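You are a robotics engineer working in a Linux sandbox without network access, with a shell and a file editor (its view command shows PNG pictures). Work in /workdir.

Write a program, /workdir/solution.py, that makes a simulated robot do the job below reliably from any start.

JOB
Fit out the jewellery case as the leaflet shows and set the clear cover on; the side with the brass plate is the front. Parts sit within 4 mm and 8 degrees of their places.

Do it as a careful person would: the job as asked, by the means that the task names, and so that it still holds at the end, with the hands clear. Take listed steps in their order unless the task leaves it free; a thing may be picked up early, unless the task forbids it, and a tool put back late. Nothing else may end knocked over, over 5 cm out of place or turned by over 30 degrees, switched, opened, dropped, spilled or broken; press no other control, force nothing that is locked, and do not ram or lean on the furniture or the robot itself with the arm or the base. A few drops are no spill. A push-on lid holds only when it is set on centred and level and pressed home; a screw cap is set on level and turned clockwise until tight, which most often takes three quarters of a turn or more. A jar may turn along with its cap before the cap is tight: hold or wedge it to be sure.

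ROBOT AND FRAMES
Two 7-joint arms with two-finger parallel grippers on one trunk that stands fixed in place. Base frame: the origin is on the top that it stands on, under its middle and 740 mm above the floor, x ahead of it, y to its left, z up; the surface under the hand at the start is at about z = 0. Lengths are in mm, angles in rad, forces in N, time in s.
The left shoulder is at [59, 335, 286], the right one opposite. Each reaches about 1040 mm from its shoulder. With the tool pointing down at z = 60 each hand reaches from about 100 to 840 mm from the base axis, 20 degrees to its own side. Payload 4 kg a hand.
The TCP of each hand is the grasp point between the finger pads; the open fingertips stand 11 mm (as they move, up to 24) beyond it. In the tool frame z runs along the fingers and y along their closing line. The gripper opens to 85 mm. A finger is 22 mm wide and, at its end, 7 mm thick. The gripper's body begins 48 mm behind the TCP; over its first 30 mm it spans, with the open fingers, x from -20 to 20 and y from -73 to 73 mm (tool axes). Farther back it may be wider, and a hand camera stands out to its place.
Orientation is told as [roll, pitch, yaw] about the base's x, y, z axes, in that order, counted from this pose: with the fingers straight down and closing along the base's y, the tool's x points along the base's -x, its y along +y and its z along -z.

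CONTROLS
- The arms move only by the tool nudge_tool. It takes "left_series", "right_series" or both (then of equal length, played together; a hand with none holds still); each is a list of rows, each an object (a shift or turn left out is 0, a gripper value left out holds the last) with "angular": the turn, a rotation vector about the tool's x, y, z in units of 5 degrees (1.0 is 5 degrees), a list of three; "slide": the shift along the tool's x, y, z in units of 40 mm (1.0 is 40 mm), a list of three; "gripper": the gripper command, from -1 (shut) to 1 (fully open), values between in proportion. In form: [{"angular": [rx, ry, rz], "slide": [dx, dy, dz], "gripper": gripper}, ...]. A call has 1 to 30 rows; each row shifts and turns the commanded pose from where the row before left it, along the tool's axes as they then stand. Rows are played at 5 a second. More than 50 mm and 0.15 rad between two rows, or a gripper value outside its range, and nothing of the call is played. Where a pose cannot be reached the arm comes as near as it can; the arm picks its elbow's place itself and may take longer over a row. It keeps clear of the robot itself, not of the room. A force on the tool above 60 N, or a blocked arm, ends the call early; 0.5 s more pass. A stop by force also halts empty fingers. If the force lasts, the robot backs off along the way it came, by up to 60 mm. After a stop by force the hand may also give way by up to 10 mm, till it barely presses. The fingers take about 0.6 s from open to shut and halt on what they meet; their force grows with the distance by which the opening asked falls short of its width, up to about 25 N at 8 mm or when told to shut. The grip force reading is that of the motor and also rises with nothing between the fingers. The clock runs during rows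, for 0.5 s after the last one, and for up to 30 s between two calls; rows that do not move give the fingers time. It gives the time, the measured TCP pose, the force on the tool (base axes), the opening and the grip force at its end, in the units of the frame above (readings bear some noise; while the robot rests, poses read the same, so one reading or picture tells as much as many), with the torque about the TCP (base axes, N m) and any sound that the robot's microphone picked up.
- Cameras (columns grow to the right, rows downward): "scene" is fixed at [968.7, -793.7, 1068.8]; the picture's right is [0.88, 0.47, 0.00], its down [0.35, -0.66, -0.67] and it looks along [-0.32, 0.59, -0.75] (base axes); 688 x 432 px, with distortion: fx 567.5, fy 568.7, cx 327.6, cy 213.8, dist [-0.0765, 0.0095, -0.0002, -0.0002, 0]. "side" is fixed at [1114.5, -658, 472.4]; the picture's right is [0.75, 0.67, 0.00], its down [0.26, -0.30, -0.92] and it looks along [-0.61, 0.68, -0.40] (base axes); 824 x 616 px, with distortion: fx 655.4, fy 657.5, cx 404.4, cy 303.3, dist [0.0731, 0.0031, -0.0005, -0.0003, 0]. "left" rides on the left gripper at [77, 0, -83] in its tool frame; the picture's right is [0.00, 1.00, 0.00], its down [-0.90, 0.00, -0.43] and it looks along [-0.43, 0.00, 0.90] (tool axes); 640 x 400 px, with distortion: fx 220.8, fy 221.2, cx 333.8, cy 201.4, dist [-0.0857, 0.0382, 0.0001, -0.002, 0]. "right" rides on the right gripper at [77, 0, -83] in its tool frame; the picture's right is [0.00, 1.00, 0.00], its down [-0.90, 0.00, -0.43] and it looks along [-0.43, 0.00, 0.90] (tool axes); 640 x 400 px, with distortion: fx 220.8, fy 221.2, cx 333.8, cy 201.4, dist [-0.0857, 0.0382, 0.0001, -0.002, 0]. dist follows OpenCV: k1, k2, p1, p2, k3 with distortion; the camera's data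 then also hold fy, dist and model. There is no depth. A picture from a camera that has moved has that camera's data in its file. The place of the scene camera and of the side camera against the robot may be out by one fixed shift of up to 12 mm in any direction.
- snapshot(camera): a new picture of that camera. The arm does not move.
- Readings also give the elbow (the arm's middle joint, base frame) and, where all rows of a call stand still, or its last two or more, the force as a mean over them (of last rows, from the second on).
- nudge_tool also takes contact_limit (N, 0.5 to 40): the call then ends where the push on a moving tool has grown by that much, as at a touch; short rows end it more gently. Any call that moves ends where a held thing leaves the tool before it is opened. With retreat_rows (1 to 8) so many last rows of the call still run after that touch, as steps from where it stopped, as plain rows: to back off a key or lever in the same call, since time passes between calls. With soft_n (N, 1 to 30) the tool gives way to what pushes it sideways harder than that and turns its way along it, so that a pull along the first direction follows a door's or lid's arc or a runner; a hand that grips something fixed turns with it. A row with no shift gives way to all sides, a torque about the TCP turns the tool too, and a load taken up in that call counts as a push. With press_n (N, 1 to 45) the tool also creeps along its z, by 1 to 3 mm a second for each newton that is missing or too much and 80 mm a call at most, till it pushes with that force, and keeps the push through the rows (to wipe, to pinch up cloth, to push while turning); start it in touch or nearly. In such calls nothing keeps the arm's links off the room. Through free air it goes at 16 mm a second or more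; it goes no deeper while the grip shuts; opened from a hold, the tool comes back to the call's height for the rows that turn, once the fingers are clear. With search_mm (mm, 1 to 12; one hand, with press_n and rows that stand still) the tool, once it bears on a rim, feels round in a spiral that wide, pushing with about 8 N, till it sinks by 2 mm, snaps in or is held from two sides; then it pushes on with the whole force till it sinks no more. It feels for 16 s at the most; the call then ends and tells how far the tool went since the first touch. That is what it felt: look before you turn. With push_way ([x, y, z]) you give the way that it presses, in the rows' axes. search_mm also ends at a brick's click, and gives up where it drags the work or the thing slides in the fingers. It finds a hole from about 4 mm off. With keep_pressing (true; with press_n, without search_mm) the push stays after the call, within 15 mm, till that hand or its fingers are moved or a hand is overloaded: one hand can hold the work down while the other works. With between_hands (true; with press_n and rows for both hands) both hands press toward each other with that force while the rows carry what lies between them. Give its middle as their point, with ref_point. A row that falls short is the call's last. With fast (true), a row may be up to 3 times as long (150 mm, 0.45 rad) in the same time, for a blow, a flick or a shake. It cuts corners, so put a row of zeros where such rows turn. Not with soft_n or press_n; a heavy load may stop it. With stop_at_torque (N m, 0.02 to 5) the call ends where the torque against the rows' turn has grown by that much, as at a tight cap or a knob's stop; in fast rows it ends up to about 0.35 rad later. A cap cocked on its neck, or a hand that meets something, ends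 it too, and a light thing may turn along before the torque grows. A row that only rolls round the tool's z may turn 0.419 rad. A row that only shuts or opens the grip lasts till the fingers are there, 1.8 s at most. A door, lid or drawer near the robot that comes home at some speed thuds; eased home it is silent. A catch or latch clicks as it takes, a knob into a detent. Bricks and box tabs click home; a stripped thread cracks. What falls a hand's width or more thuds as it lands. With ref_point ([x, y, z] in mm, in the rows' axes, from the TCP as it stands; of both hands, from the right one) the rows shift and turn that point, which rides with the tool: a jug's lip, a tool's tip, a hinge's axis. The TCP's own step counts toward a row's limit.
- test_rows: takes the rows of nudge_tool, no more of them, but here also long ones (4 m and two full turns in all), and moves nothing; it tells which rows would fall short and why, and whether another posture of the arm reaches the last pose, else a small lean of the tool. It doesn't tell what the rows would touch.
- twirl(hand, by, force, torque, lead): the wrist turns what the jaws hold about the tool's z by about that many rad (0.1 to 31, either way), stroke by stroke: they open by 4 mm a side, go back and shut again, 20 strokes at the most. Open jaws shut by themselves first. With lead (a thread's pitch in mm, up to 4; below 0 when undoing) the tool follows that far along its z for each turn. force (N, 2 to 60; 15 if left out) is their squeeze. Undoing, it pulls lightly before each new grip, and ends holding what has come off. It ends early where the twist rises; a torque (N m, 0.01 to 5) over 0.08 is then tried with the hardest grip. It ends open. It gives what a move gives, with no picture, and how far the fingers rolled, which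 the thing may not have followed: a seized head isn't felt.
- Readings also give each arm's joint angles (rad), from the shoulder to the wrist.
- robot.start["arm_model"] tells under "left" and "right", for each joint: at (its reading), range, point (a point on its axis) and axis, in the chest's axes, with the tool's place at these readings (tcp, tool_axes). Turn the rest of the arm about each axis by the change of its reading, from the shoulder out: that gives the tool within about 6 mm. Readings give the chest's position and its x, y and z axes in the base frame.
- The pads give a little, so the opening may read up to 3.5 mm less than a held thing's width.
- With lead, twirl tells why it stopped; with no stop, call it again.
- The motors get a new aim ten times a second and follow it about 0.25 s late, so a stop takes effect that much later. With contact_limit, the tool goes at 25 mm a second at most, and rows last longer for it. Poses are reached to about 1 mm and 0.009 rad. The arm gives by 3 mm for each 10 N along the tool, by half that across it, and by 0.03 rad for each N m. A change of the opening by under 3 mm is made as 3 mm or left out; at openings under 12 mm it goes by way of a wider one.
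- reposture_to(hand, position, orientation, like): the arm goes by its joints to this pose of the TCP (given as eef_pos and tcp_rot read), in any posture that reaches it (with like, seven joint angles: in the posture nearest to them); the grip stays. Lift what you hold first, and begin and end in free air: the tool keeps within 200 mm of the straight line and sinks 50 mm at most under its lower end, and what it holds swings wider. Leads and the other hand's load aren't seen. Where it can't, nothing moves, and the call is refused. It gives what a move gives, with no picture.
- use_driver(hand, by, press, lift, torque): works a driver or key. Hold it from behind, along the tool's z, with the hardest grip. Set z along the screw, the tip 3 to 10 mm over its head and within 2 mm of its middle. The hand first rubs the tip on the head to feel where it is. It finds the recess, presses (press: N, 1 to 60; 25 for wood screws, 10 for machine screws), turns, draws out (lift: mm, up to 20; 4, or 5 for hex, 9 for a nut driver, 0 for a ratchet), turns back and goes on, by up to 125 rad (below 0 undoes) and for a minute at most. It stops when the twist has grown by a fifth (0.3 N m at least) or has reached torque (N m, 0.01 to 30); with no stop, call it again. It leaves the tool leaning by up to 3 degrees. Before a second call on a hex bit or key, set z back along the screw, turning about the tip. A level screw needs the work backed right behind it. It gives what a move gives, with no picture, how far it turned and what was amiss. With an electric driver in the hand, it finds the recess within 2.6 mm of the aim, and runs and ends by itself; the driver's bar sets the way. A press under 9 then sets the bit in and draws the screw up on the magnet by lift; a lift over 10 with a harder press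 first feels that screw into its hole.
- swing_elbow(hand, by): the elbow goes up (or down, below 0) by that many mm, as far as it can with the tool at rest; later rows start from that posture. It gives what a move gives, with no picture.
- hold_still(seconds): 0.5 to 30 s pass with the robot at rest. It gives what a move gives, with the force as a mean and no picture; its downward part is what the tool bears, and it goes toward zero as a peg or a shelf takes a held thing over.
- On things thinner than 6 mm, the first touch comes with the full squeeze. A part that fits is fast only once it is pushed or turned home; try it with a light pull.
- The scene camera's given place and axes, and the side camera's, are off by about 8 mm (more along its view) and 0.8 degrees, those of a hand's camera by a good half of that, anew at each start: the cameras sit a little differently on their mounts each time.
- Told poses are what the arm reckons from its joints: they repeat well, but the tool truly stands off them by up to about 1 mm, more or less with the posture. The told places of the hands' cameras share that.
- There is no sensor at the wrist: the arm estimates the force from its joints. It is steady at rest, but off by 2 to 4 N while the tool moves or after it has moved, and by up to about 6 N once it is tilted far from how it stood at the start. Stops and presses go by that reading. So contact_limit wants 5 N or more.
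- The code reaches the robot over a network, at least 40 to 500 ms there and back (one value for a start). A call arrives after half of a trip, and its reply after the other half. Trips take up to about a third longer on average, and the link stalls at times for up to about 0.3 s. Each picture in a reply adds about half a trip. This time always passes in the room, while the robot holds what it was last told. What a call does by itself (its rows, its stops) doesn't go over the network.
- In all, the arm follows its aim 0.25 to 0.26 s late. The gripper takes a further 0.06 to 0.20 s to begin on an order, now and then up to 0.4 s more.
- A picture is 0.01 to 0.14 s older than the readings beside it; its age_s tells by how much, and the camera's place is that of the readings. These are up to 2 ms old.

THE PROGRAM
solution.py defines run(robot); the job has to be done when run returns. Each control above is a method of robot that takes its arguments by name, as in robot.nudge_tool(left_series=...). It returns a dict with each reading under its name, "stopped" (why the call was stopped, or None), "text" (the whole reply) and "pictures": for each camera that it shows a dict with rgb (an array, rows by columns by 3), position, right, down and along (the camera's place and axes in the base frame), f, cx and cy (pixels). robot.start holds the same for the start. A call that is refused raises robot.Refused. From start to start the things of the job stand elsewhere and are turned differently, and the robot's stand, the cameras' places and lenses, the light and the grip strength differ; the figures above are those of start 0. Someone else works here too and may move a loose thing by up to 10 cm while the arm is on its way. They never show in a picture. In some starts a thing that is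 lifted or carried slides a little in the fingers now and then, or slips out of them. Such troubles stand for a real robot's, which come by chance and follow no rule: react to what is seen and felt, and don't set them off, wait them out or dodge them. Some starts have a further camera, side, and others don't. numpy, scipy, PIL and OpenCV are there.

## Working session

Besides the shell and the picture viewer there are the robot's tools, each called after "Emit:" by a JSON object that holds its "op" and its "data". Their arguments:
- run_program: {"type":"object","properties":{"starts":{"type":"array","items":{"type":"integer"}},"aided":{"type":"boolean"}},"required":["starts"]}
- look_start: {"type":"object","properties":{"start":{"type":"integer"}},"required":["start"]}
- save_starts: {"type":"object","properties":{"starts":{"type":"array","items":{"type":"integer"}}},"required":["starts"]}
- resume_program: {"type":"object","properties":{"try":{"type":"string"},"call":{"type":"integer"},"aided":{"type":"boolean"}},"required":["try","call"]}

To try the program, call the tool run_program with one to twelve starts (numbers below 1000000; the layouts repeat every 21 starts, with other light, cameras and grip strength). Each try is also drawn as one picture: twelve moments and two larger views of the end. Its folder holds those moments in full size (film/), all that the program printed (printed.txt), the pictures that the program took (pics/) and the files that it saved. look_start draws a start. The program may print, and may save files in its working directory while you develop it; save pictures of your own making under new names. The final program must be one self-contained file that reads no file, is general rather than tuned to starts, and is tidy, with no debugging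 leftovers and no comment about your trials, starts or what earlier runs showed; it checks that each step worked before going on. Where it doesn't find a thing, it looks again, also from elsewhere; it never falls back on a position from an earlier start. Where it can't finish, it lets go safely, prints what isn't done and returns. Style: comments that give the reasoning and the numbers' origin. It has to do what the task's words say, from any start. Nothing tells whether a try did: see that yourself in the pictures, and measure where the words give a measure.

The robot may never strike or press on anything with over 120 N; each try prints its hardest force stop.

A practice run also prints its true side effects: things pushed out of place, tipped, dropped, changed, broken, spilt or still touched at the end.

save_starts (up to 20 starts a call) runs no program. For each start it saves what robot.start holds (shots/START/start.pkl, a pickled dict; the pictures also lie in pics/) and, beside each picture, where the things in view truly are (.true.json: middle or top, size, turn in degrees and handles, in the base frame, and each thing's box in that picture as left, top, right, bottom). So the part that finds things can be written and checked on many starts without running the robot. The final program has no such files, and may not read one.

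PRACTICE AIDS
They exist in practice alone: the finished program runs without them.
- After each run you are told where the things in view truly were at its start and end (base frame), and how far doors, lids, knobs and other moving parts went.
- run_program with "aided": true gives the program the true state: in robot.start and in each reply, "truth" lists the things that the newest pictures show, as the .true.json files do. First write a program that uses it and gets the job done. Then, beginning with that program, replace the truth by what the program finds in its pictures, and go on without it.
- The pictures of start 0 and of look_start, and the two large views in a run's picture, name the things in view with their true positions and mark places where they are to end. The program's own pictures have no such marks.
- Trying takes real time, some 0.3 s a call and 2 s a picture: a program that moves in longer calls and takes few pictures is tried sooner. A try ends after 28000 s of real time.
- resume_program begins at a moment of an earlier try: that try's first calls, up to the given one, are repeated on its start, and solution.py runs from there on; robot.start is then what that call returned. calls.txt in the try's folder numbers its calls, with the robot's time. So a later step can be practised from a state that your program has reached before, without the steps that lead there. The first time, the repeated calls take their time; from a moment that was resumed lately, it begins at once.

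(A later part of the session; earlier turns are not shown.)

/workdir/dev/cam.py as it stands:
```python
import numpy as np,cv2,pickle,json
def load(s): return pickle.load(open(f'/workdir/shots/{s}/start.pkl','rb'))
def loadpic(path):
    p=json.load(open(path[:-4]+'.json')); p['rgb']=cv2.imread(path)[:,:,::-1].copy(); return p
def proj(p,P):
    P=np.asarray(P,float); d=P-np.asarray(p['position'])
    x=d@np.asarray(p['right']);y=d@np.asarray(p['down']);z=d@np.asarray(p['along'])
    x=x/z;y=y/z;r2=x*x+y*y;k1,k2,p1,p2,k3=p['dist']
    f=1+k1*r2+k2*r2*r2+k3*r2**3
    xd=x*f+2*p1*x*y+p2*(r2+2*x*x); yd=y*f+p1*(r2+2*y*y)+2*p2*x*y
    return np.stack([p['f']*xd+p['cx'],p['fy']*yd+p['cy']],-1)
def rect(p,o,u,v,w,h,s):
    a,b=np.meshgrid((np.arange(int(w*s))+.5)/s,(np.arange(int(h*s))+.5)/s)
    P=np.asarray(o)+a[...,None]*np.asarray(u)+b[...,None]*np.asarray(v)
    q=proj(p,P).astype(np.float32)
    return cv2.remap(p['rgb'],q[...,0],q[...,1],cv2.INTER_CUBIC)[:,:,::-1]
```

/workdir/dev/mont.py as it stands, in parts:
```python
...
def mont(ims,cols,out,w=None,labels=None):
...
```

```bash
cd /workdir
cat > dev/collect.py <<'E'
import numpy as np, math, pickle
from scipy.spatial.transform import Rotation as Ro
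DOWN=np.diag([-1.,1,-1])
def pose(t,R):
    T=np.eye(4);T[:3,:3]=R;T[:3,3]=t;return T
def rz(a): return Ro.from_rotvec([0,0,a]).as_matrix()
def down(x,y,z,yaw): return pose([x,y,z],rz(yaw)@DOWN)
def wrap(a): return (a+np.pi)%(2*np.pi)-np.pi
class Arm:
    def __init__(s,w,side):
        s.w=w;s.side=side;m=w.st['arm_model'][side];s.sh=np.array(m['point'][1])+w.st['chest position'];s.sign=np.sign(-np.dot(m['axis'][6],np.array(m['tool_axes'])[2]))
        s.aim=s.pose
    @property
    def pose(s): return pose(s.w.st[s.side+'_eef_pos'],Ro.from_euler('xyz',s.w.st[s.side+'_tcp_rot']).as_matrix()@DOWN)
    def az(s,p): return math.atan2(p[1]-s.sh[1],p[0]-s.sh[0])
    def reach(s,T): return np.linalg.norm(T[:3,3]-309.5*T[:3,2]-s.sh)
    def rows(s,G):
        A=s.aim;D=G[:3,:3]@A[:3,:3].T;d=math.atan2(D[1,0]-D[0,1],D[0,0]+D[1,1])
        q7=s.w.st[s.side+'_joint angles'][6];da=s.az(G[:3,3])-s.az(A[:3,3])
        d=min((d,d+2*np.pi,d-2*np.pi),key=lambda d:abs(q7+s.sign*(d-da)))
        sw=Ro.from_matrix(A[:3,:3].T@rz(-d)@G[:3,:3]).as_rotvec()
        n=max(1,math.ceil(np.linalg.norm(G[:3,3]-A[:3,3])/45),math.ceil((abs(d)+np.linalg.norm(sw))/.145))
        rows=[];P=A
        for k in range(1,n+1):
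            t=k/n;Q=pose(A[:3,3]+t*(G[:3,3]-A[:3,3]),rz(t*d)@A[:3,:3]@Ro.from_rotvec(t*sw).as_matrix())
            E=np.linalg.inv(P)@Q;rows.append(dict(slide=(E[:3,3]/40).tolist(),angular=(Ro.from_matrix(E[:3,:3]).as_rotvec(degrees=True)/5).tolist()));P=Q
        s.aim=G;return rows
    def go(s,G): s.w.go({s:G})
    def snap(s,tag):
        p=s.w.r.snapshot(camera=s.side)['pictures'][s.side];p=dict(p);p['tool']=s.pose;p['hand']=s.side;p['tag']=tag;p['gap']=s.w.st[s.side+'_finger_gap'];s.w.pics.append(p)
class W:
    def __init__(s,r): s.r=r;s.st=r.start;s.pics=[];s.L=Arm(s,'left');s.R=Arm(s,'right')
    def go(s,d):
        rows={a.side+'_series':a.rows(G) for a,G in d.items()};n=max(map(len,rows.values()))
        for k in rows: rows[k]+=[{}]*(n-len(rows[k]))
        for i in range(0,n,30):
            s.st=s.r.nudge_tool(**{k:v[i:i+30] for k,v in rows.items()})
            if s.st['stopped']: print('STOP',s.st['stopped'])
        for a in d:
            E=np.linalg.inv(a.aim)@a.pose
            s.log.append(f"{a.side} {np.round(a.aim[:3,3])} err {np.round(E[:3,3],1)} {np.round(Ro.from_matrix(E[:3,:3]).as_rotvec(degrees=True),1)} q {s.st[a.side+'_joint angles']} el {s.st[a.side+'_elbow']}")
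    log=[]
def run(robot,parts=True):
    w=W(robot);L,R=w.L,w.R;pi=np.pi
    tr=robot.start['truth'];case=[t for t in tr if t['name']=='jewellery case'][0];c=np.array(case['centre'])
    w.go({L:down(560,420,280,pi),R:down(560,-300,280,pi)});L.snap('survey');R.snap('survey')
    R.go(down(560,-20,280,pi));R.snap('survey')
    w.go({L:down(560,140,280,pi),R:down(500,-350,280,pi)});L.snap('survey')
    def clip(a,T):
        while a.reach(T)>700:
            v=a.sh[:2]-T[:2,3];T[:2,3]+=5*v/np.linalg.norm(v)
        return T
    for a,park in ((L,down(500,450,280,pi)),(R,down(500,-350,280,pi))):
        for psi,z in ((180,150),(60,110),(140,100),(220,110),(300,150)):
            a.go(clip(a,down(c[0],c[1],z,a.az(c)+np.radians(psi))));a.snap('case')
        if parts:
          for t in tr:
            if t['name'].split()[-1] not in ('roll','pillow','cone','cover','divider') or (a is L)!=(t['name'].split()[-1] in('pillow','divider')): continue
            if t['name']=='short divider' and t is not [u for u in tr if u['name']=='short divider'][0]: continue
            p=np.array(t['centre']);y=np.radians(t['yaw'])+(0 if t['name'].split()[-1] in('divider','cone') else pi/2)
            y=a.az(p)+pi+(y-a.az(p)+pi/2)%pi-pi/2;d=np.array([np.cos(y),np.sin(y)]);z=150 if 'cover' in t['name'] else 110
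            for off in (60,-10):
                a.go(clip(a,down(*(p[:2]+off*d),z,y)));a.snap(t['name'])
        a.go(pose(a.aim[:3,3]*[1,1,0]+[0,0,200],a.aim[:3,:3]));a.go(park)
    open('log.txt','w').write('\n'.join(w.log))
    pickle.dump(dict(pics=w.pics,truth=tr,start={k:v for k,v in robot.start.items()}),open('data.pkl','wb'))
E
cat > solution.py <<'E'
import sys
sys.path.insert(0,'/workdir/dev')
from collect import run
E
```

```text
(no output)
```

Emit:
{"op": "run_program", "data": {"starts": [3,4], "aided": true}}

```text
start 3: the program ran to its end; ended at 106 s after 71 calls; force stops 0; side effects: none; picture: runs/007_start3/film.png
truly, at the start (base frame, mm): jewellery case middle [544.0, 178.0, 19.0], turned -84.0 degrees; long divider middle [445.0, 465.0, 18.0], turned 90.0 degrees; short divider middle [595.0, 380.0, 18.0], turned 180.0 degrees; short divider middle [595.0, 430.0, 18.0], turned 180.0 degrees; short divider middle [595.0, 480.0, 18.0], turned 180.0 degrees; ring roll middle [605.0, -183.0, 25.0], turned -82.0 degrees; ring roll middle [734.0, -128.0, 15.0], turned 72.0 degrees; ring roll middle [681.0, -48.0, 25.0], turned -97.0 degrees; ring roll middle [678.0, 24.0, 25.0], turned -75.0 degrees; watch pillow middle [630.0, 533.0, 25.0], turned -56.0 degrees; watch pillow middle [550.0, 550.0, 25.0], turned 90.0 degrees; ring cone middle [595.0, -85.0, 30.0], turned 180.0 degrees; case cover middle [482.0, -85.0, 47.0], turned 90.0 degrees; cover board middle [550.0, -85.0, 3.0], turned 90.0 degrees; divider rack middle [550.0, 465.0, 8.0], turned 90.0 degrees; case leaflet middle [284.0, 238.0, 133.0], turned 91.0 degrees
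truly, at the end (base frame, mm): jewellery case middle [544.0, 178.0, 19.0], turned -84.0 degrees; long divider middle [445.0, 465.0, 18.0], turned 90.0 degrees; short divider middle [595.0, 380.0, 18.0], turned 180.0 degrees; short divider middle [595.0, 430.0, 18.0], turned 180.0 degrees; short divider middle [595.0, 480.0, 18.0], turned 180.0 degrees; ring roll middle [605.0, -183.0, 25.0], turned -82.0 degrees; ring roll middle [734.0, -128.0, 15.0], turned 72.0 degrees; ring roll middle [681.0, -48.0, 25.0], turned -97.0 degrees; ring roll middle [678.0, 24.0, 25.0], turned -75.0 degrees; watch pillow middle [630.0, 533.0, 25.0], turned -56.0 degrees; watch pillow middle [550.0, 550.0, 25.0], turned 90.0 degrees; ring cone middle [595.0, -85.0, 30.0], turned 180.0 degrees; case cover middle [482.0, -85.0, 47.0], turned 90.0 degrees; purple t-shirt middle [375.0, -344.0, 40.0], its own corners (two of the hem, then the upper outer ends) [[379.0, -264.0, 6.0], [398.0, -339.0, 5.0], [277.0, -360.0, 5.0], [448.0, -284.0, 7.0]], the middle of its top edge [323.0, -434.0, 5.0], 17% lying open; divider rack middle [550.0, 465.0, 8.0], turned 90.0 degrees; returns basket middle [365.0, -335.0, 43.0], turned 180.0 degrees

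start 4: the program ran to its end; ended at 86 s after 71 calls; force stops 0; side effects: none; picture: runs/007_start4/film.png
truly, at the start (base frame, mm): jewellery case middle [474.0, -10.0, 19.0], turned -87.0 degrees; long divider middle [345.0, 265.0, 18.0], turned 90.0 degrees; short divider middle [495.0, 180.0, 18.0], turned 180.0 degrees; short divider middle [495.0, 230.0, 18.0], turned 180.0 degrees; short divider middle [495.0, 280.0, 18.0], turned 180.0 degrees; ring roll middle [589.0, -401.0, 25.0], turned 63.0 degrees; ring roll middle [606.0, -317.0, 24.0], turned 131.0 degrees; ring roll middle [560.0, -254.0, 25.0], turned 90.0 degrees; ring roll middle [586.0, -181.0, 25.0], turned -32.0 degrees; watch pillow middle [552.0, 331.0, 25.0], turned 138.0 degrees; watch pillow middle [450.0, 350.0, 25.0], turned 90.0 degrees; ring cone middle [495.0, -285.0, 30.0], turned -180.0 degrees; case cover middle [382.0, -285.0, 47.0], turned 90.0 degrees; cover board middle [450.0, -285.0, 3.0], turned 90.0 degrees; divider rack middle [450.0, 265.0, 8.0], turned 90.0 degrees; case leaflet middle [169.0, 0.0, 133.0], turned 89.0 degrees
truly, at the end (base frame, mm): jewellery case middle [474.0, -10.0, 19.0], turned -87.0 degrees; long divider middle [345.0, 265.0, 18.0], turned 90.0 degrees; short divider middle [495.0, 180.0, 18.0], turned 180.0 degrees; short divider middle [495.0, 230.0, 18.0], turned 180.0 degrees; short divider middle [495.0, 280.0, 18.0], turned 180.0 degrees; ring roll middle [589.0, -401.0, 25.0], turned 63.0 degrees; ring roll middle [606.0, -317.0, 24.0], turned 131.0 degrees; ring roll middle [560.0, -254.0, 25.0], turned 90.0 degrees; ring roll middle [586.0, -181.0, 25.0], turned -32.0 degrees; watch pillow middle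 [552.0, 331.0, 25.0], turned 138.0 degrees; watch pillow middle [450.0, 350.0, 25.0], turned 90.0 degrees; ring cone middle [495.0, -285.0, 30.0], turned -180.0 degrees; case cover middle [382.0, -285.0, 47.0], turned 90.0 degrees; cover board middle [450.0, -285.0, 3.0], turned 90.0 degrees; divider rack middle [450.0, 265.0, 8.0], turned 90.0 degrees; blue jeans middle [269.0, 515.0, 40.0], its own corners (two of the hem, then the upper outer ends) [[400.0, 538.0, 45.0], [294.0, 614.0, 29.0], [190.0, 614.0, 6.0], [243.0, 516.0, 10.0]], the middle of its top edge [185.0, 529.0, 5.0], 22% lying open
```

```bash
cd /workdir; cat runs/007_start3/log.txt | cut -c1-170
```

```text
left [560. 420. 280.] err [ 0.2 -0.3  0.8] [ 0.1 -0.2 -0. ] q [0.045, 0.511, 0.382, 1.293, -0.185, 1.375, 0.33] el [268.0, 327.1, 652.0]
right [ 560. -300.  280.] err [ 0.  -0.3  0.6] [-0.1 -0.   0.2] q [0.321, 0.496, 0.436, 1.326, -0.204, 1.365, 0.106] el [254.2, -272.0, 654.9]
right [560. -20. 280.] err [0.5 0.9 0.3] [-0.1 -0.   0.1] q [0.71, 0.719, 0.375, 0.92, -0.243, 1.539, -0.415] el [275.1, -152.1, 601.0]
left [560. 140. 280.] err [ 0.1 -0.9  0.5] [ 0.1 -0.2 -0.1] q [0.524, 0.571, 0.304, 1.18, -0.164, 1.417, -0.241] el [261.1, 220.9, 639.0]
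right [ 500. -350.  280.] err [ 0.8 -1.1  0.1] [-0.1  0.  -0. ] q [0.29, 0.354, 0.473, 1.543, -0.164, 1.283, 0.202] el [204.0, -293.0, 679.0]
left [544. 178. 150.] err [-0.2 -1.2  1.9] [-0.1  0.1 -0. ] q [0.438, 0.62, 0.225, 1.538, -0.157, 1.002, 0.145] el [284.1, 231.0, 628.0]
left [544. 178. 110.] err [-0.7 -0.1  1.7] [ 0.1 -0.2  0.4] q [0.103, 0.703, -0.328, 1.567, 0.271, 0.913, 1.892] el [330.0, 307.9, 608.1]
left [544. 178. 100.] err [-0.5 -0.8  2.2] [ 0.   0.1 -0.1] q [0.332, 0.688, 0.054, 1.587, -0.047, 0.867, 0.752] el [314.0, 248.1, 611.0]
left [544. 178. 110.] err [ 0.6 -0.5  1.4] [ 0.  0. -0.] q [0.567, 0.698, 0.436, 1.587, -0.346, 0.934, -0.398] el [293.0, 188.8, 607.0]
left [544. 178. 150.] err [ 0.3 -0.3  1.3] [-0.3 -0.   0.1] q [0.787, 0.723, 0.827, 1.557, -0.571, 1.114, -1.609] el [264.1, 136.0, 598.0]
left [445. 405. 110.] err [0.6 1.1 2. ] [-0.1 -0.1  0.2] q [0.339, 0.56, 0.759, 1.995, -0.541, 0.796, -0.831] el [276.9, 261.0, 640.1]
left [445. 475. 110.] err [0.1 0.9 2. ] [-0.1 -0.2  0.2] q [0.145, 0.59, 0.74, 1.932, -0.541, 0.829, -0.677] el [296.1, 303.0, 632.8]
left [535. 380. 110.] err [ 0.  -0.4  0.8] [0.2 0.  0. ] q [0.082, 0.625, 0.29, 1.695, -0.22, 0.853, 0.3] el [307.0, 314.9, 625.9]
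left [605. 380. 110.] err [ 0.9 -1.   1.7] [ 0.2 -0.2  0. ] q [0.08, 0.763, 0.309, 1.417, -0.248, 1.002, 0.281] el [351.9, 312.0, 589.1]
left [580. 499. 110.] err [ 0.5 -0.2  1.2] [ 0.1 -0.1 -0. ] q [-0.07, 0.777, 0.443, 1.422, -0.36, 1.025, -0.005] el [356.2, 357.0, 584.1]
left [638. 539. 110.] err [ 0.1 -0.7  1.4] [ 0.2 -0.3  0.2] q [-0.154, 0.922, 0.433, 1.107, -0.365, 1.19, -0.023] el [392.0, 386.7, 538.0]
left [490. 550. 110.] err [ 0.  -0.3  1.7] [0.1 0.1 0.1] q [-0.283, 0.637, 0.298, 1.676, -0.232, 0.862, 0.681] el [300.1, 405.9, 622.8]
left [560. 550. 110.] err [ 0.5 -0.5  1.5] [ 0.1 -0.2 -0. ] q [-0.25, 0.759, 0.295, 1.421, -0.236, 1.0, 0.597] el [340.0, 407.1, 590.2]
left [560. 550. 200.] err [ 0.2 -0.8  2.5] [0.1 0.  0. ] q [-0.246, 0.654, 0.309, 1.306, -0.197, 1.211, 0.565] el [308.0, 398.1, 618.0]
left [500. 450. 280.] err [ 0.2 -1.4  1.4] [0.1 0.  0. ] q [-0.059, 0.38, 0.309, 1.491, -0.117, 1.29, 0.38] el [217.0, 345.1, 676.0]
right [523. 156. 150.] err [ 1.  -1.2  1. ] [-0.2 -0.1  0.2] q [0.862, 1.035, 0.18, 0.674, -0.152, 1.445, 0.063] el [299.8, -57.9, 500.0]
right [530. 163. 110.] err [-0.7  0.4  0.4] [-0.2  0.1 -0.2] q [0.958, 1.117, 0.534, 0.681, -0.482, 1.429, -1.904] el [282.9, -23.0, 468.0]
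right [534. 167. 100.] err [-0.2 -0.5  1.1] [-0.  -0.1 -0. ] q [0.887, 1.121, 0.288, 0.656, -0.264, 1.389, -0.59] el [304.1, -39.1, 466.8]
right [530. 163. 110.] err [ 1.  -0.1 -0.1] [ 0.2  0.2 -0.2] q [0.826, 1.091, 0.068, 0.674, -0.066, 1.377, 0.737] el [317.1, -59.0, 479.9]
right [523. 156. 150.] err [0.5 0.3 0.6] [-0.2 -0.1 -0.2] q [0.752, 1.035, -0.192, 0.686, 0.168, 1.426, 2.04] el [327.1, -87.2, 502.0]
right [ 546. -191.  110.] err [-0.9  0.2  1. ] [ 0.3 -0.1  0.2] q [0.546, 0.693, 0.445, 1.599, -0.358, 0.934, 0.162] el [294.0, -194.0, 607.9]
right [ 615. -182.  110.] err [ 0.5 -0.1  0.8] [ 0.2 -0.2  0. ] q [0.496, 0.836, 0.461, 1.302, -0.384, 1.096, 0.15] el [338.9, -186.0, 566.0]
right [ 677. -109.  110.] err [-0.5 -0.7  0.9] [ 0.  -0.1  0. ] q [0.539, 1.035, 0.55, 0.881, -0.482, 1.326, -0.426] el [374.8, -148.9, 498.2]
right [ 720. -138.  110.] err [-0.9  0.   1. ] [ 0.1 -0.2 -0.1] q [0.424, 1.131, 0.536, 0.648, -0.487, 1.443, -0.421] el [411.0, -178.1, 462.1]
right [621. -41. 110.] err [-0.6 -0.5  1.4] [-0.1  0.1 -0.1] q [0.698, 0.972, 0.538, 1.028, -0.461, 1.248, -0.34] el [332.2, -110.0, 520.0]
right [686. -51. 110.] err [-0.4 -0.3  0.9] [ 0.  -0.2  0. ] q [0.559, 1.127, 0.518, 0.651, -0.469, 1.44, -0.372] el [387.1, -133.1, 464.1]
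right [620.   8. 110.] err [-0.6  0.6  0.6] [-0.   0.1  0. ] q [0.705, 1.016, 0.447, 0.892, -0.393, 1.3, -0.087] el [336.9, -101.9, 504.9]
right [653.   7. 110.] err [ 0.1 -0.7  0.9] [0.2 0.  0. ] q [0.641, 1.105, 0.438, 0.684, -0.398, 1.407, -0.103] el [366.1, -109.9, 472.1]
right [535. -85. 110.] err [ 0.4 -0.9  0.3] [-0.1 -0.1  0. ] q [0.771, 0.763, 0.52, 1.475, -0.415, 1.016, -0.152] el [274.0, -130.0, 587.9]
right [605. -85. 110.] err [ 0.6 -0.4  1. ] [-0.1 -0.3 -0. ] q [0.66, 0.892, 0.501, 1.192, -0.419, 1.162, -0.152] el [323.9, -133.0, 547.0]
right [422. -85. 150.] err [ 0.  -0.4  0.3] [ 0.   0.2 -0. ] q [0.983, 0.517, 0.564, 1.796, -0.337, 0.923, -0.272] el [182.0, -158.1, 650.0]
right [492. -85. 150.] err [-0.1 -1.   0. ] [-0.  -0.1 -0. ] q [0.862, 0.637, 0.56, 1.58, -0.375, 1.037, -0.195] el [229.2, -141.9, 622.1]
right [492. -85. 200.] err [ 0.1 -0.3  0.7] [-0.  -0.1 -0. ] q [0.869, 0.576, 0.578, 1.506, -0.33, 1.159, -0.232] el [214.9, -157.0, 636.8]
right [ 500. -350.  280.] err [-0.2  0.3  0.5] [ 0.2 -0.1 -0. ] q [0.414, 0.377, 0.668, 1.55, -0.243, 1.299, 0.288] el [208.1, -272.0, 676.0]
```

```bash
cd /workdir/dev; cat > show.py <<'E'
import pickle,sys;from mont import mont
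d=pickle.load(open(f'../runs/{sys.argv[1]}/data.pkl','rb'));idx=list(map(int,sys.argv[3:]))
mont([d['pics'][i]['rgb'][:,:,::-1] for i in idx],3,sys.argv[2],labels=[f"{i} {d['pics'][i]['tag']}" for i in idx])
E
python3 show.py 007_start3 ../v/a.png 0 1 2 3 4 5 8 17 18 21 22 23 24 28 29
```

```text
(no output)
```

View /workdir/v/a.png

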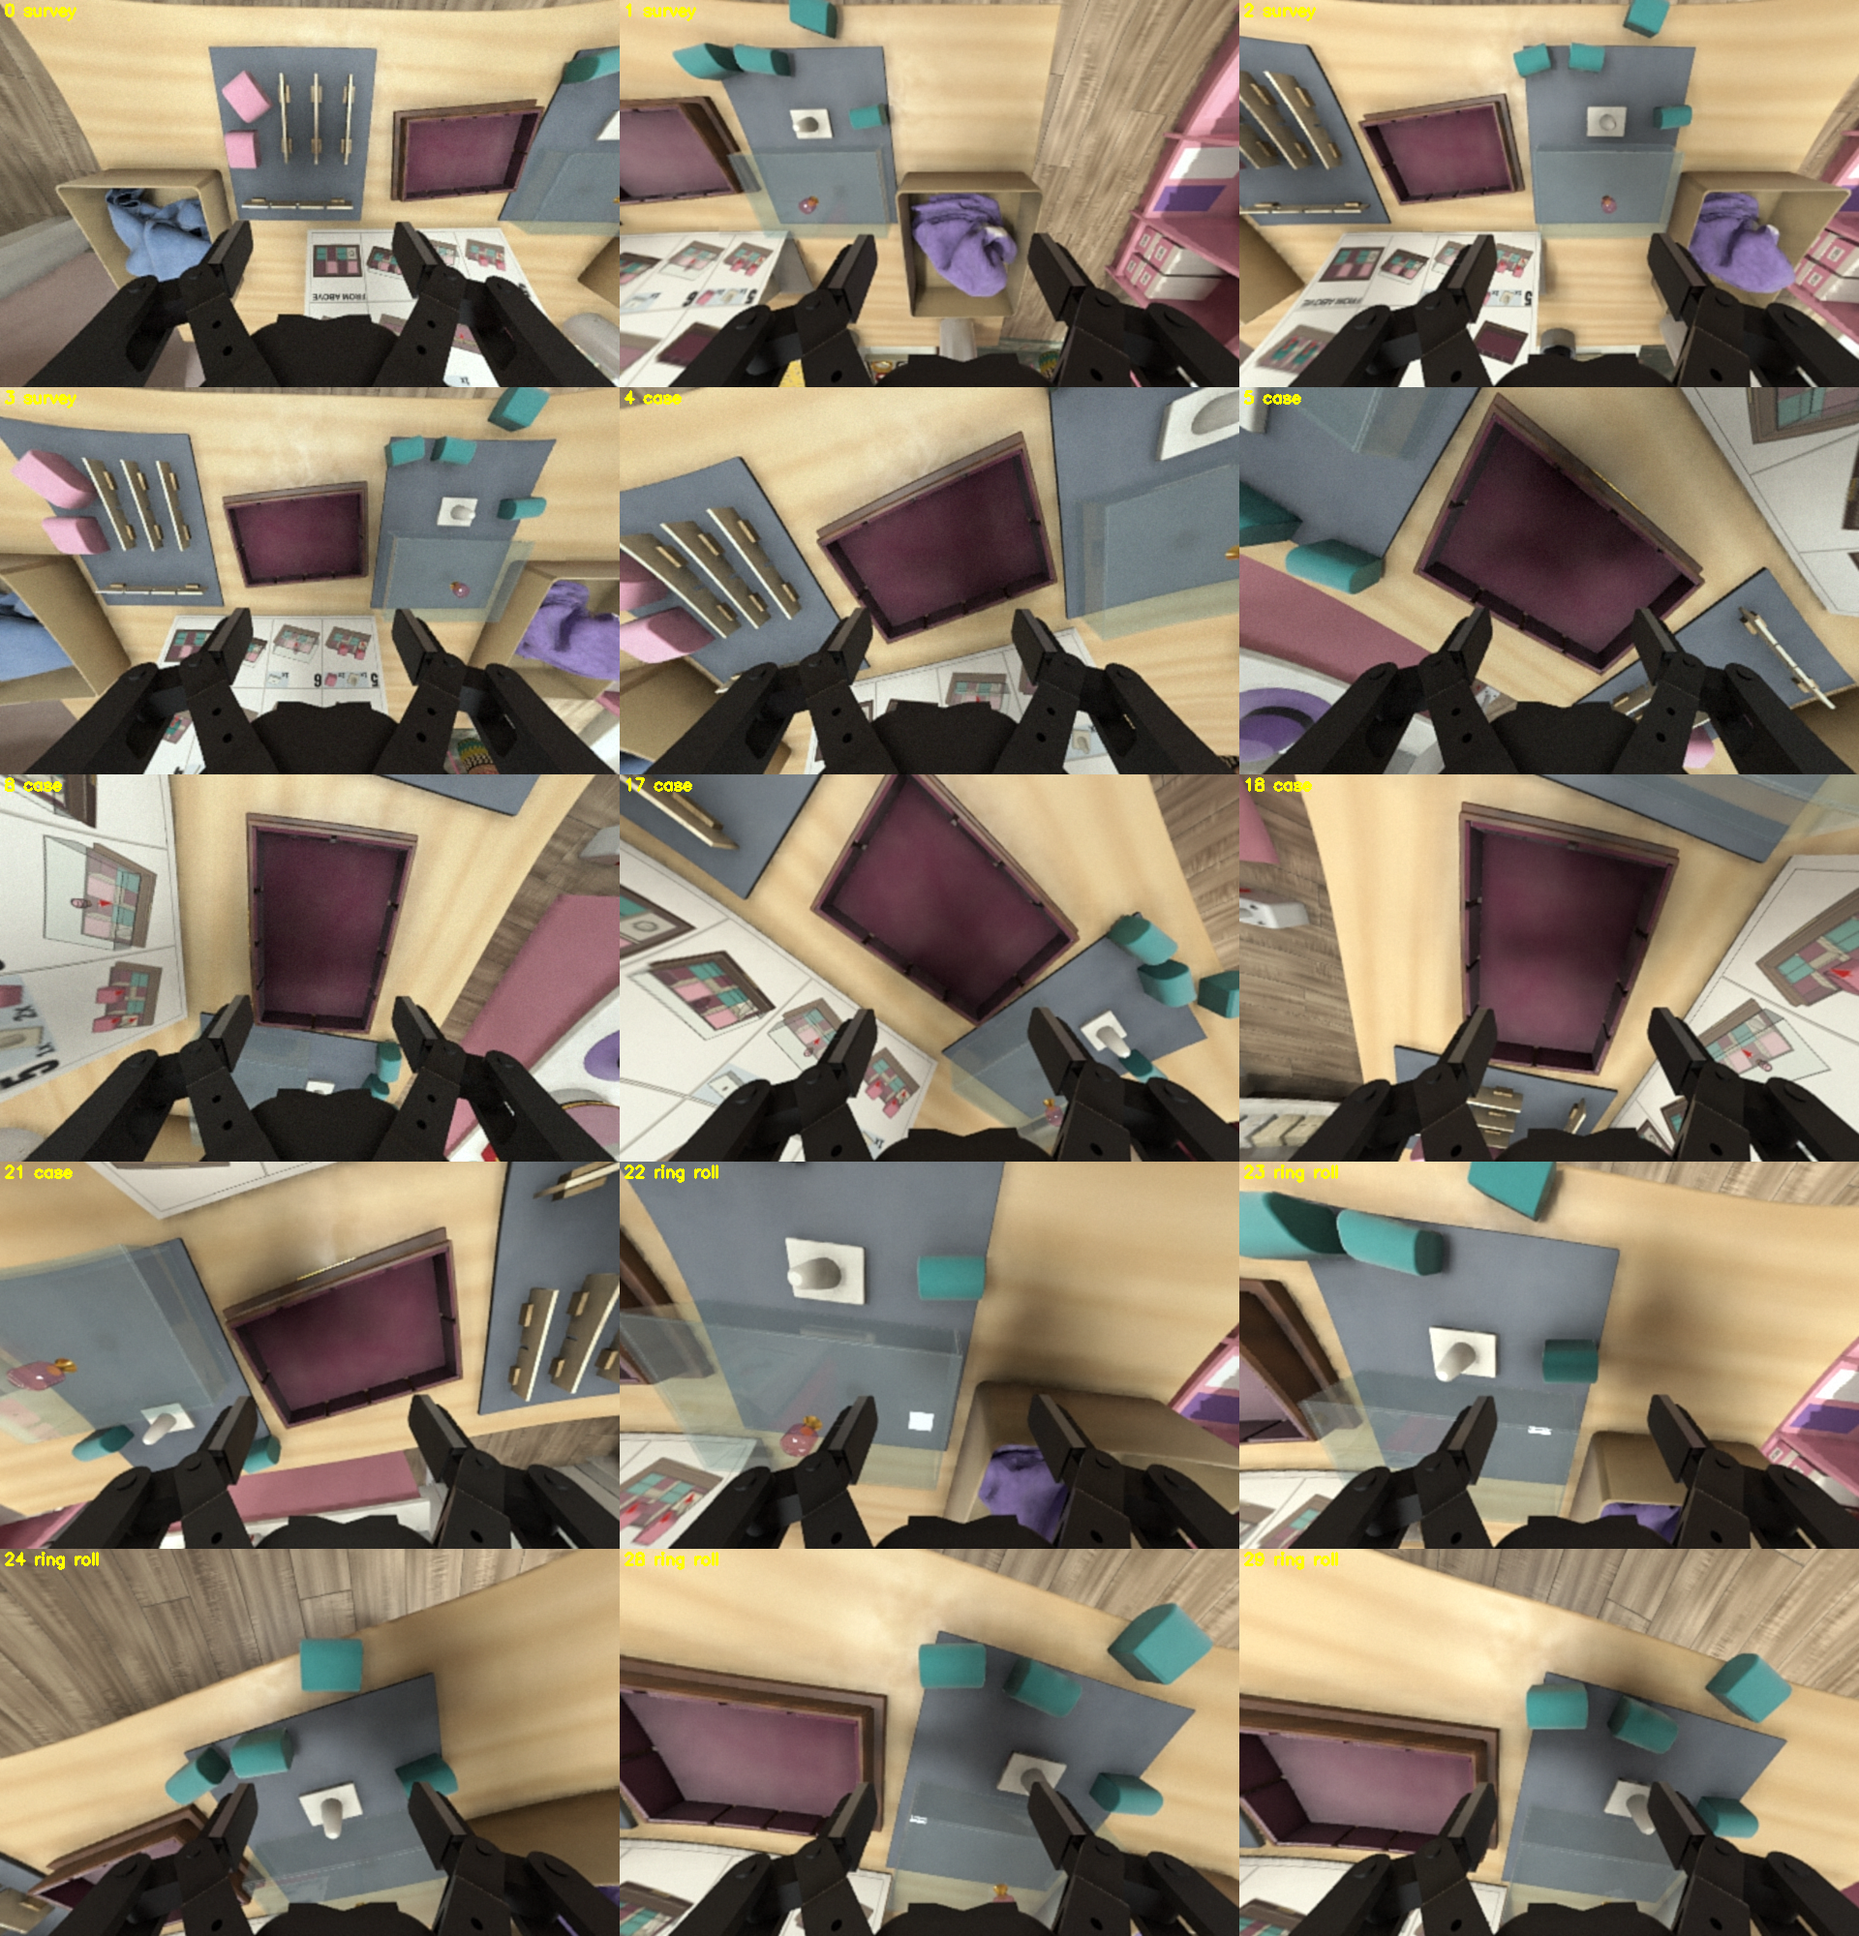

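```bash
cd /workdir/dev; cat > t5.py <<'E'
from cam import *
np.set_printoptions(suppress=True,linewidth=200,precision=3)
for s in range(0,40,3):
    d=load(s)
    for h in ('left','right'):
        m=d['arm_model'][h];from scipy.spatial.transform import Rotation as Ro
        R=Ro.from_euler('xyz',d[h+'_tcp_rot']).as_matrix()@np.diag([-1,1,-1]);p=d['pictures'][h]
        if h=='left' or s<7: print(s,h,R.T@(p['position']-np.array(d[h+'_eef_pos'])),R.T@p['along'],p['f'],p['fy'],p['cx'],p['cy'],p['dist'],p['rgb'].shape,np.array(m['point'][1]))
E
python3 t5.py
python3 - <<'E'
s=open('/workdir/dev/collect.py').read()
s=s.replace("def wrap(a)","def sv(y): return pose([560,y,330],Ro.from_euler('y',-5,degrees=True).as_matrix()@rz(np.pi)@DOWN)\ndef wrap(a)")
s=s.replace("L:down(560,420,280,pi),R:down(560,-300,280,pi)","L:sv(440),R:sv(-300)").replace("R.go(down(560,-20,280,pi))","R.go(sv(-50))").replace("L:down(560,140,280,pi)","L:sv(190)")
s=s.replace("        if parts:\n","""        if a is L:
          y=np.radians(case['yaw'])
          for sg in (1,-1):
            n=sg*np.array([-np.sin(y),np.cos(y)]);psi=np.clip((np.arctan2(n[1],n[0])-a.az(c))%(2*pi),np.radians(50),np.radians(310));yy=a.az(c)+psi
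            p=c[:2]+n*(200 if n[0]>-.5 else 140)-77*np.array([np.cos(yy),np.sin(yy)])
            a.go(clip(a,down(*p,130,yy)));a.snap('plate')
        if parts:
""")
open('/workdir/dev/collect.py','w').write(s)
E
```

```text
0 left [ 76.13    0.484 -84.254] [-0.431  0.001  0.902] 220.8 221.2 333.8 201.4 [-0.086  0.038  0.    -0.002  0.   ] (400, 640, 3) [ 58.7 335.2   0. ]
0 right [ 77.434  -0.79  -82.357] [-0.43   0.001  0.903] 220.8 221.2 333.8 201.4 [-0.086  0.038  0.    -0.002  0.   ] (400, 640, 3) [  58.5 -335.1    0. ]
3 left [ 77.099  -0.654 -83.8  ] [-0.431  0.     0.902] 220.8 221.2 333.8 201.4 [-0.086  0.038  0.    -0.002  0.   ] (400, 640, 3) [ 62.9 334.5   0. ]
3 right [ 77.1     0.223 -82.9  ] [-0.43  -0.001  0.903] 220.8 221.2 333.8 201.4 [-0.086  0.038  0.    -0.002  0.   ] (400, 640, 3) [  62.2 -334.9    0. ]
6 left [ 78.383  -0.8   -83.222] [-0.432  0.001  0.902] 220.8 221.2 333.8 201.4 [-0.086  0.038  0.    -0.002  0.   ] (400, 640, 3) [ 59.8 335.4   0. ]
6 right [ 77.335   0.788 -82.853] [-0.431 -0.     0.902] 220.8 221.2 333.8 201.4 [-0.086  0.038  0.    -0.002  0.   ] (400, 640, 3) [  58.5 -335.2    0. ]
9 left [ 77.638  -0.186 -84.391] [-0.431  0.001  0.902] 220.8 221.2 333.8 201.4 [-0.086  0.038  0.    -0.002  0.   ] (400, 640, 3) [ 62.7 334.7   0. ]
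12 left [ 77.3  -0.2 -84.2] [-0.429  0.001  0.903] 220.8 221.2 333.8 201.4 [-0.086  0.038  0.    -0.002  0.   ] (400, 640, 3) [ 60.8 335.3   0. ]
15 left [ 77.569  -0.031 -84.545] [-0.43  -0.001  0.903] 220.8 221.2 333.8 201.4 [-0.086  0.038  0.    -0.002  0.   ] (400, 640, 3) [ 62.9 334.5   0. ]
18 left [ 76.7   0.7 -84.6] [-0.429  0.001  0.903] 220.8 221.2 333.8 201.4 [-0.086  0.038  0.    -0.002  0.   ] (400, 640, 3) [ 60.6 335.3   0. ]
21 left [ 76.8     0.731 -84.302] [-0.429  0.     0.904] 220.8 221.2 333.8 201.4 [-0.086  0.038  0.    -0.002  0.   ] (400, 640, 3) [ 58.9 335.3   0. ]
24 left [ 77.232  -0.5   -84.055] [-0.43   0.001  0.903] 220.8 221.2 333.8 201.4 [-0.086  0.038  0.    -0.002  0.   ] (400, 640, 3) [ 62.1 334.9   0. ]
27 left [ 77.232   0.345 -84.455] [-0.43   0.     0.903] 220.8 221.2 333.8 201.4 [-0.086  0.038  0.    -0.002  0.   ] (400, 640, 3) [ 60.6 335.3   0. ]
30 left [ 76.57    0.347 -84.447] [-0.431  0.     0.903] 220.8 221.2 333.8 201.4 [-0.086  0.038  0.    -0.002  0.   ] (400, 640, 3) [ 61.5 335.2   0. ]
33 left [ 76.831  -0.2   -84.354] [-0.43  -0.002  0.903] 220.8 221.2 333.8 201.4 [-0.086  0.038  0.    -0.002  0.   ] (400, 640, 3) [ 55.7 333.3   0. ]
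36 left [ 78.1   0.2 -84.4] [-0.431  0.002  0.902] 220.8 221.2 333.8 201.4 [-0.086  0.038  0.    -0.002  0.   ] (400, 640, 3) [ 62.5 334.8   0. ]
39 left [ 77.4  -0.4 -84.7] [-0.429 -0.     0.903] 220.8 221.2 333.8 201.4 [-0.086  0.038  0.    -0.002  0.   ] (400, 640, 3) [ 60.1 335.4   0. ]
```

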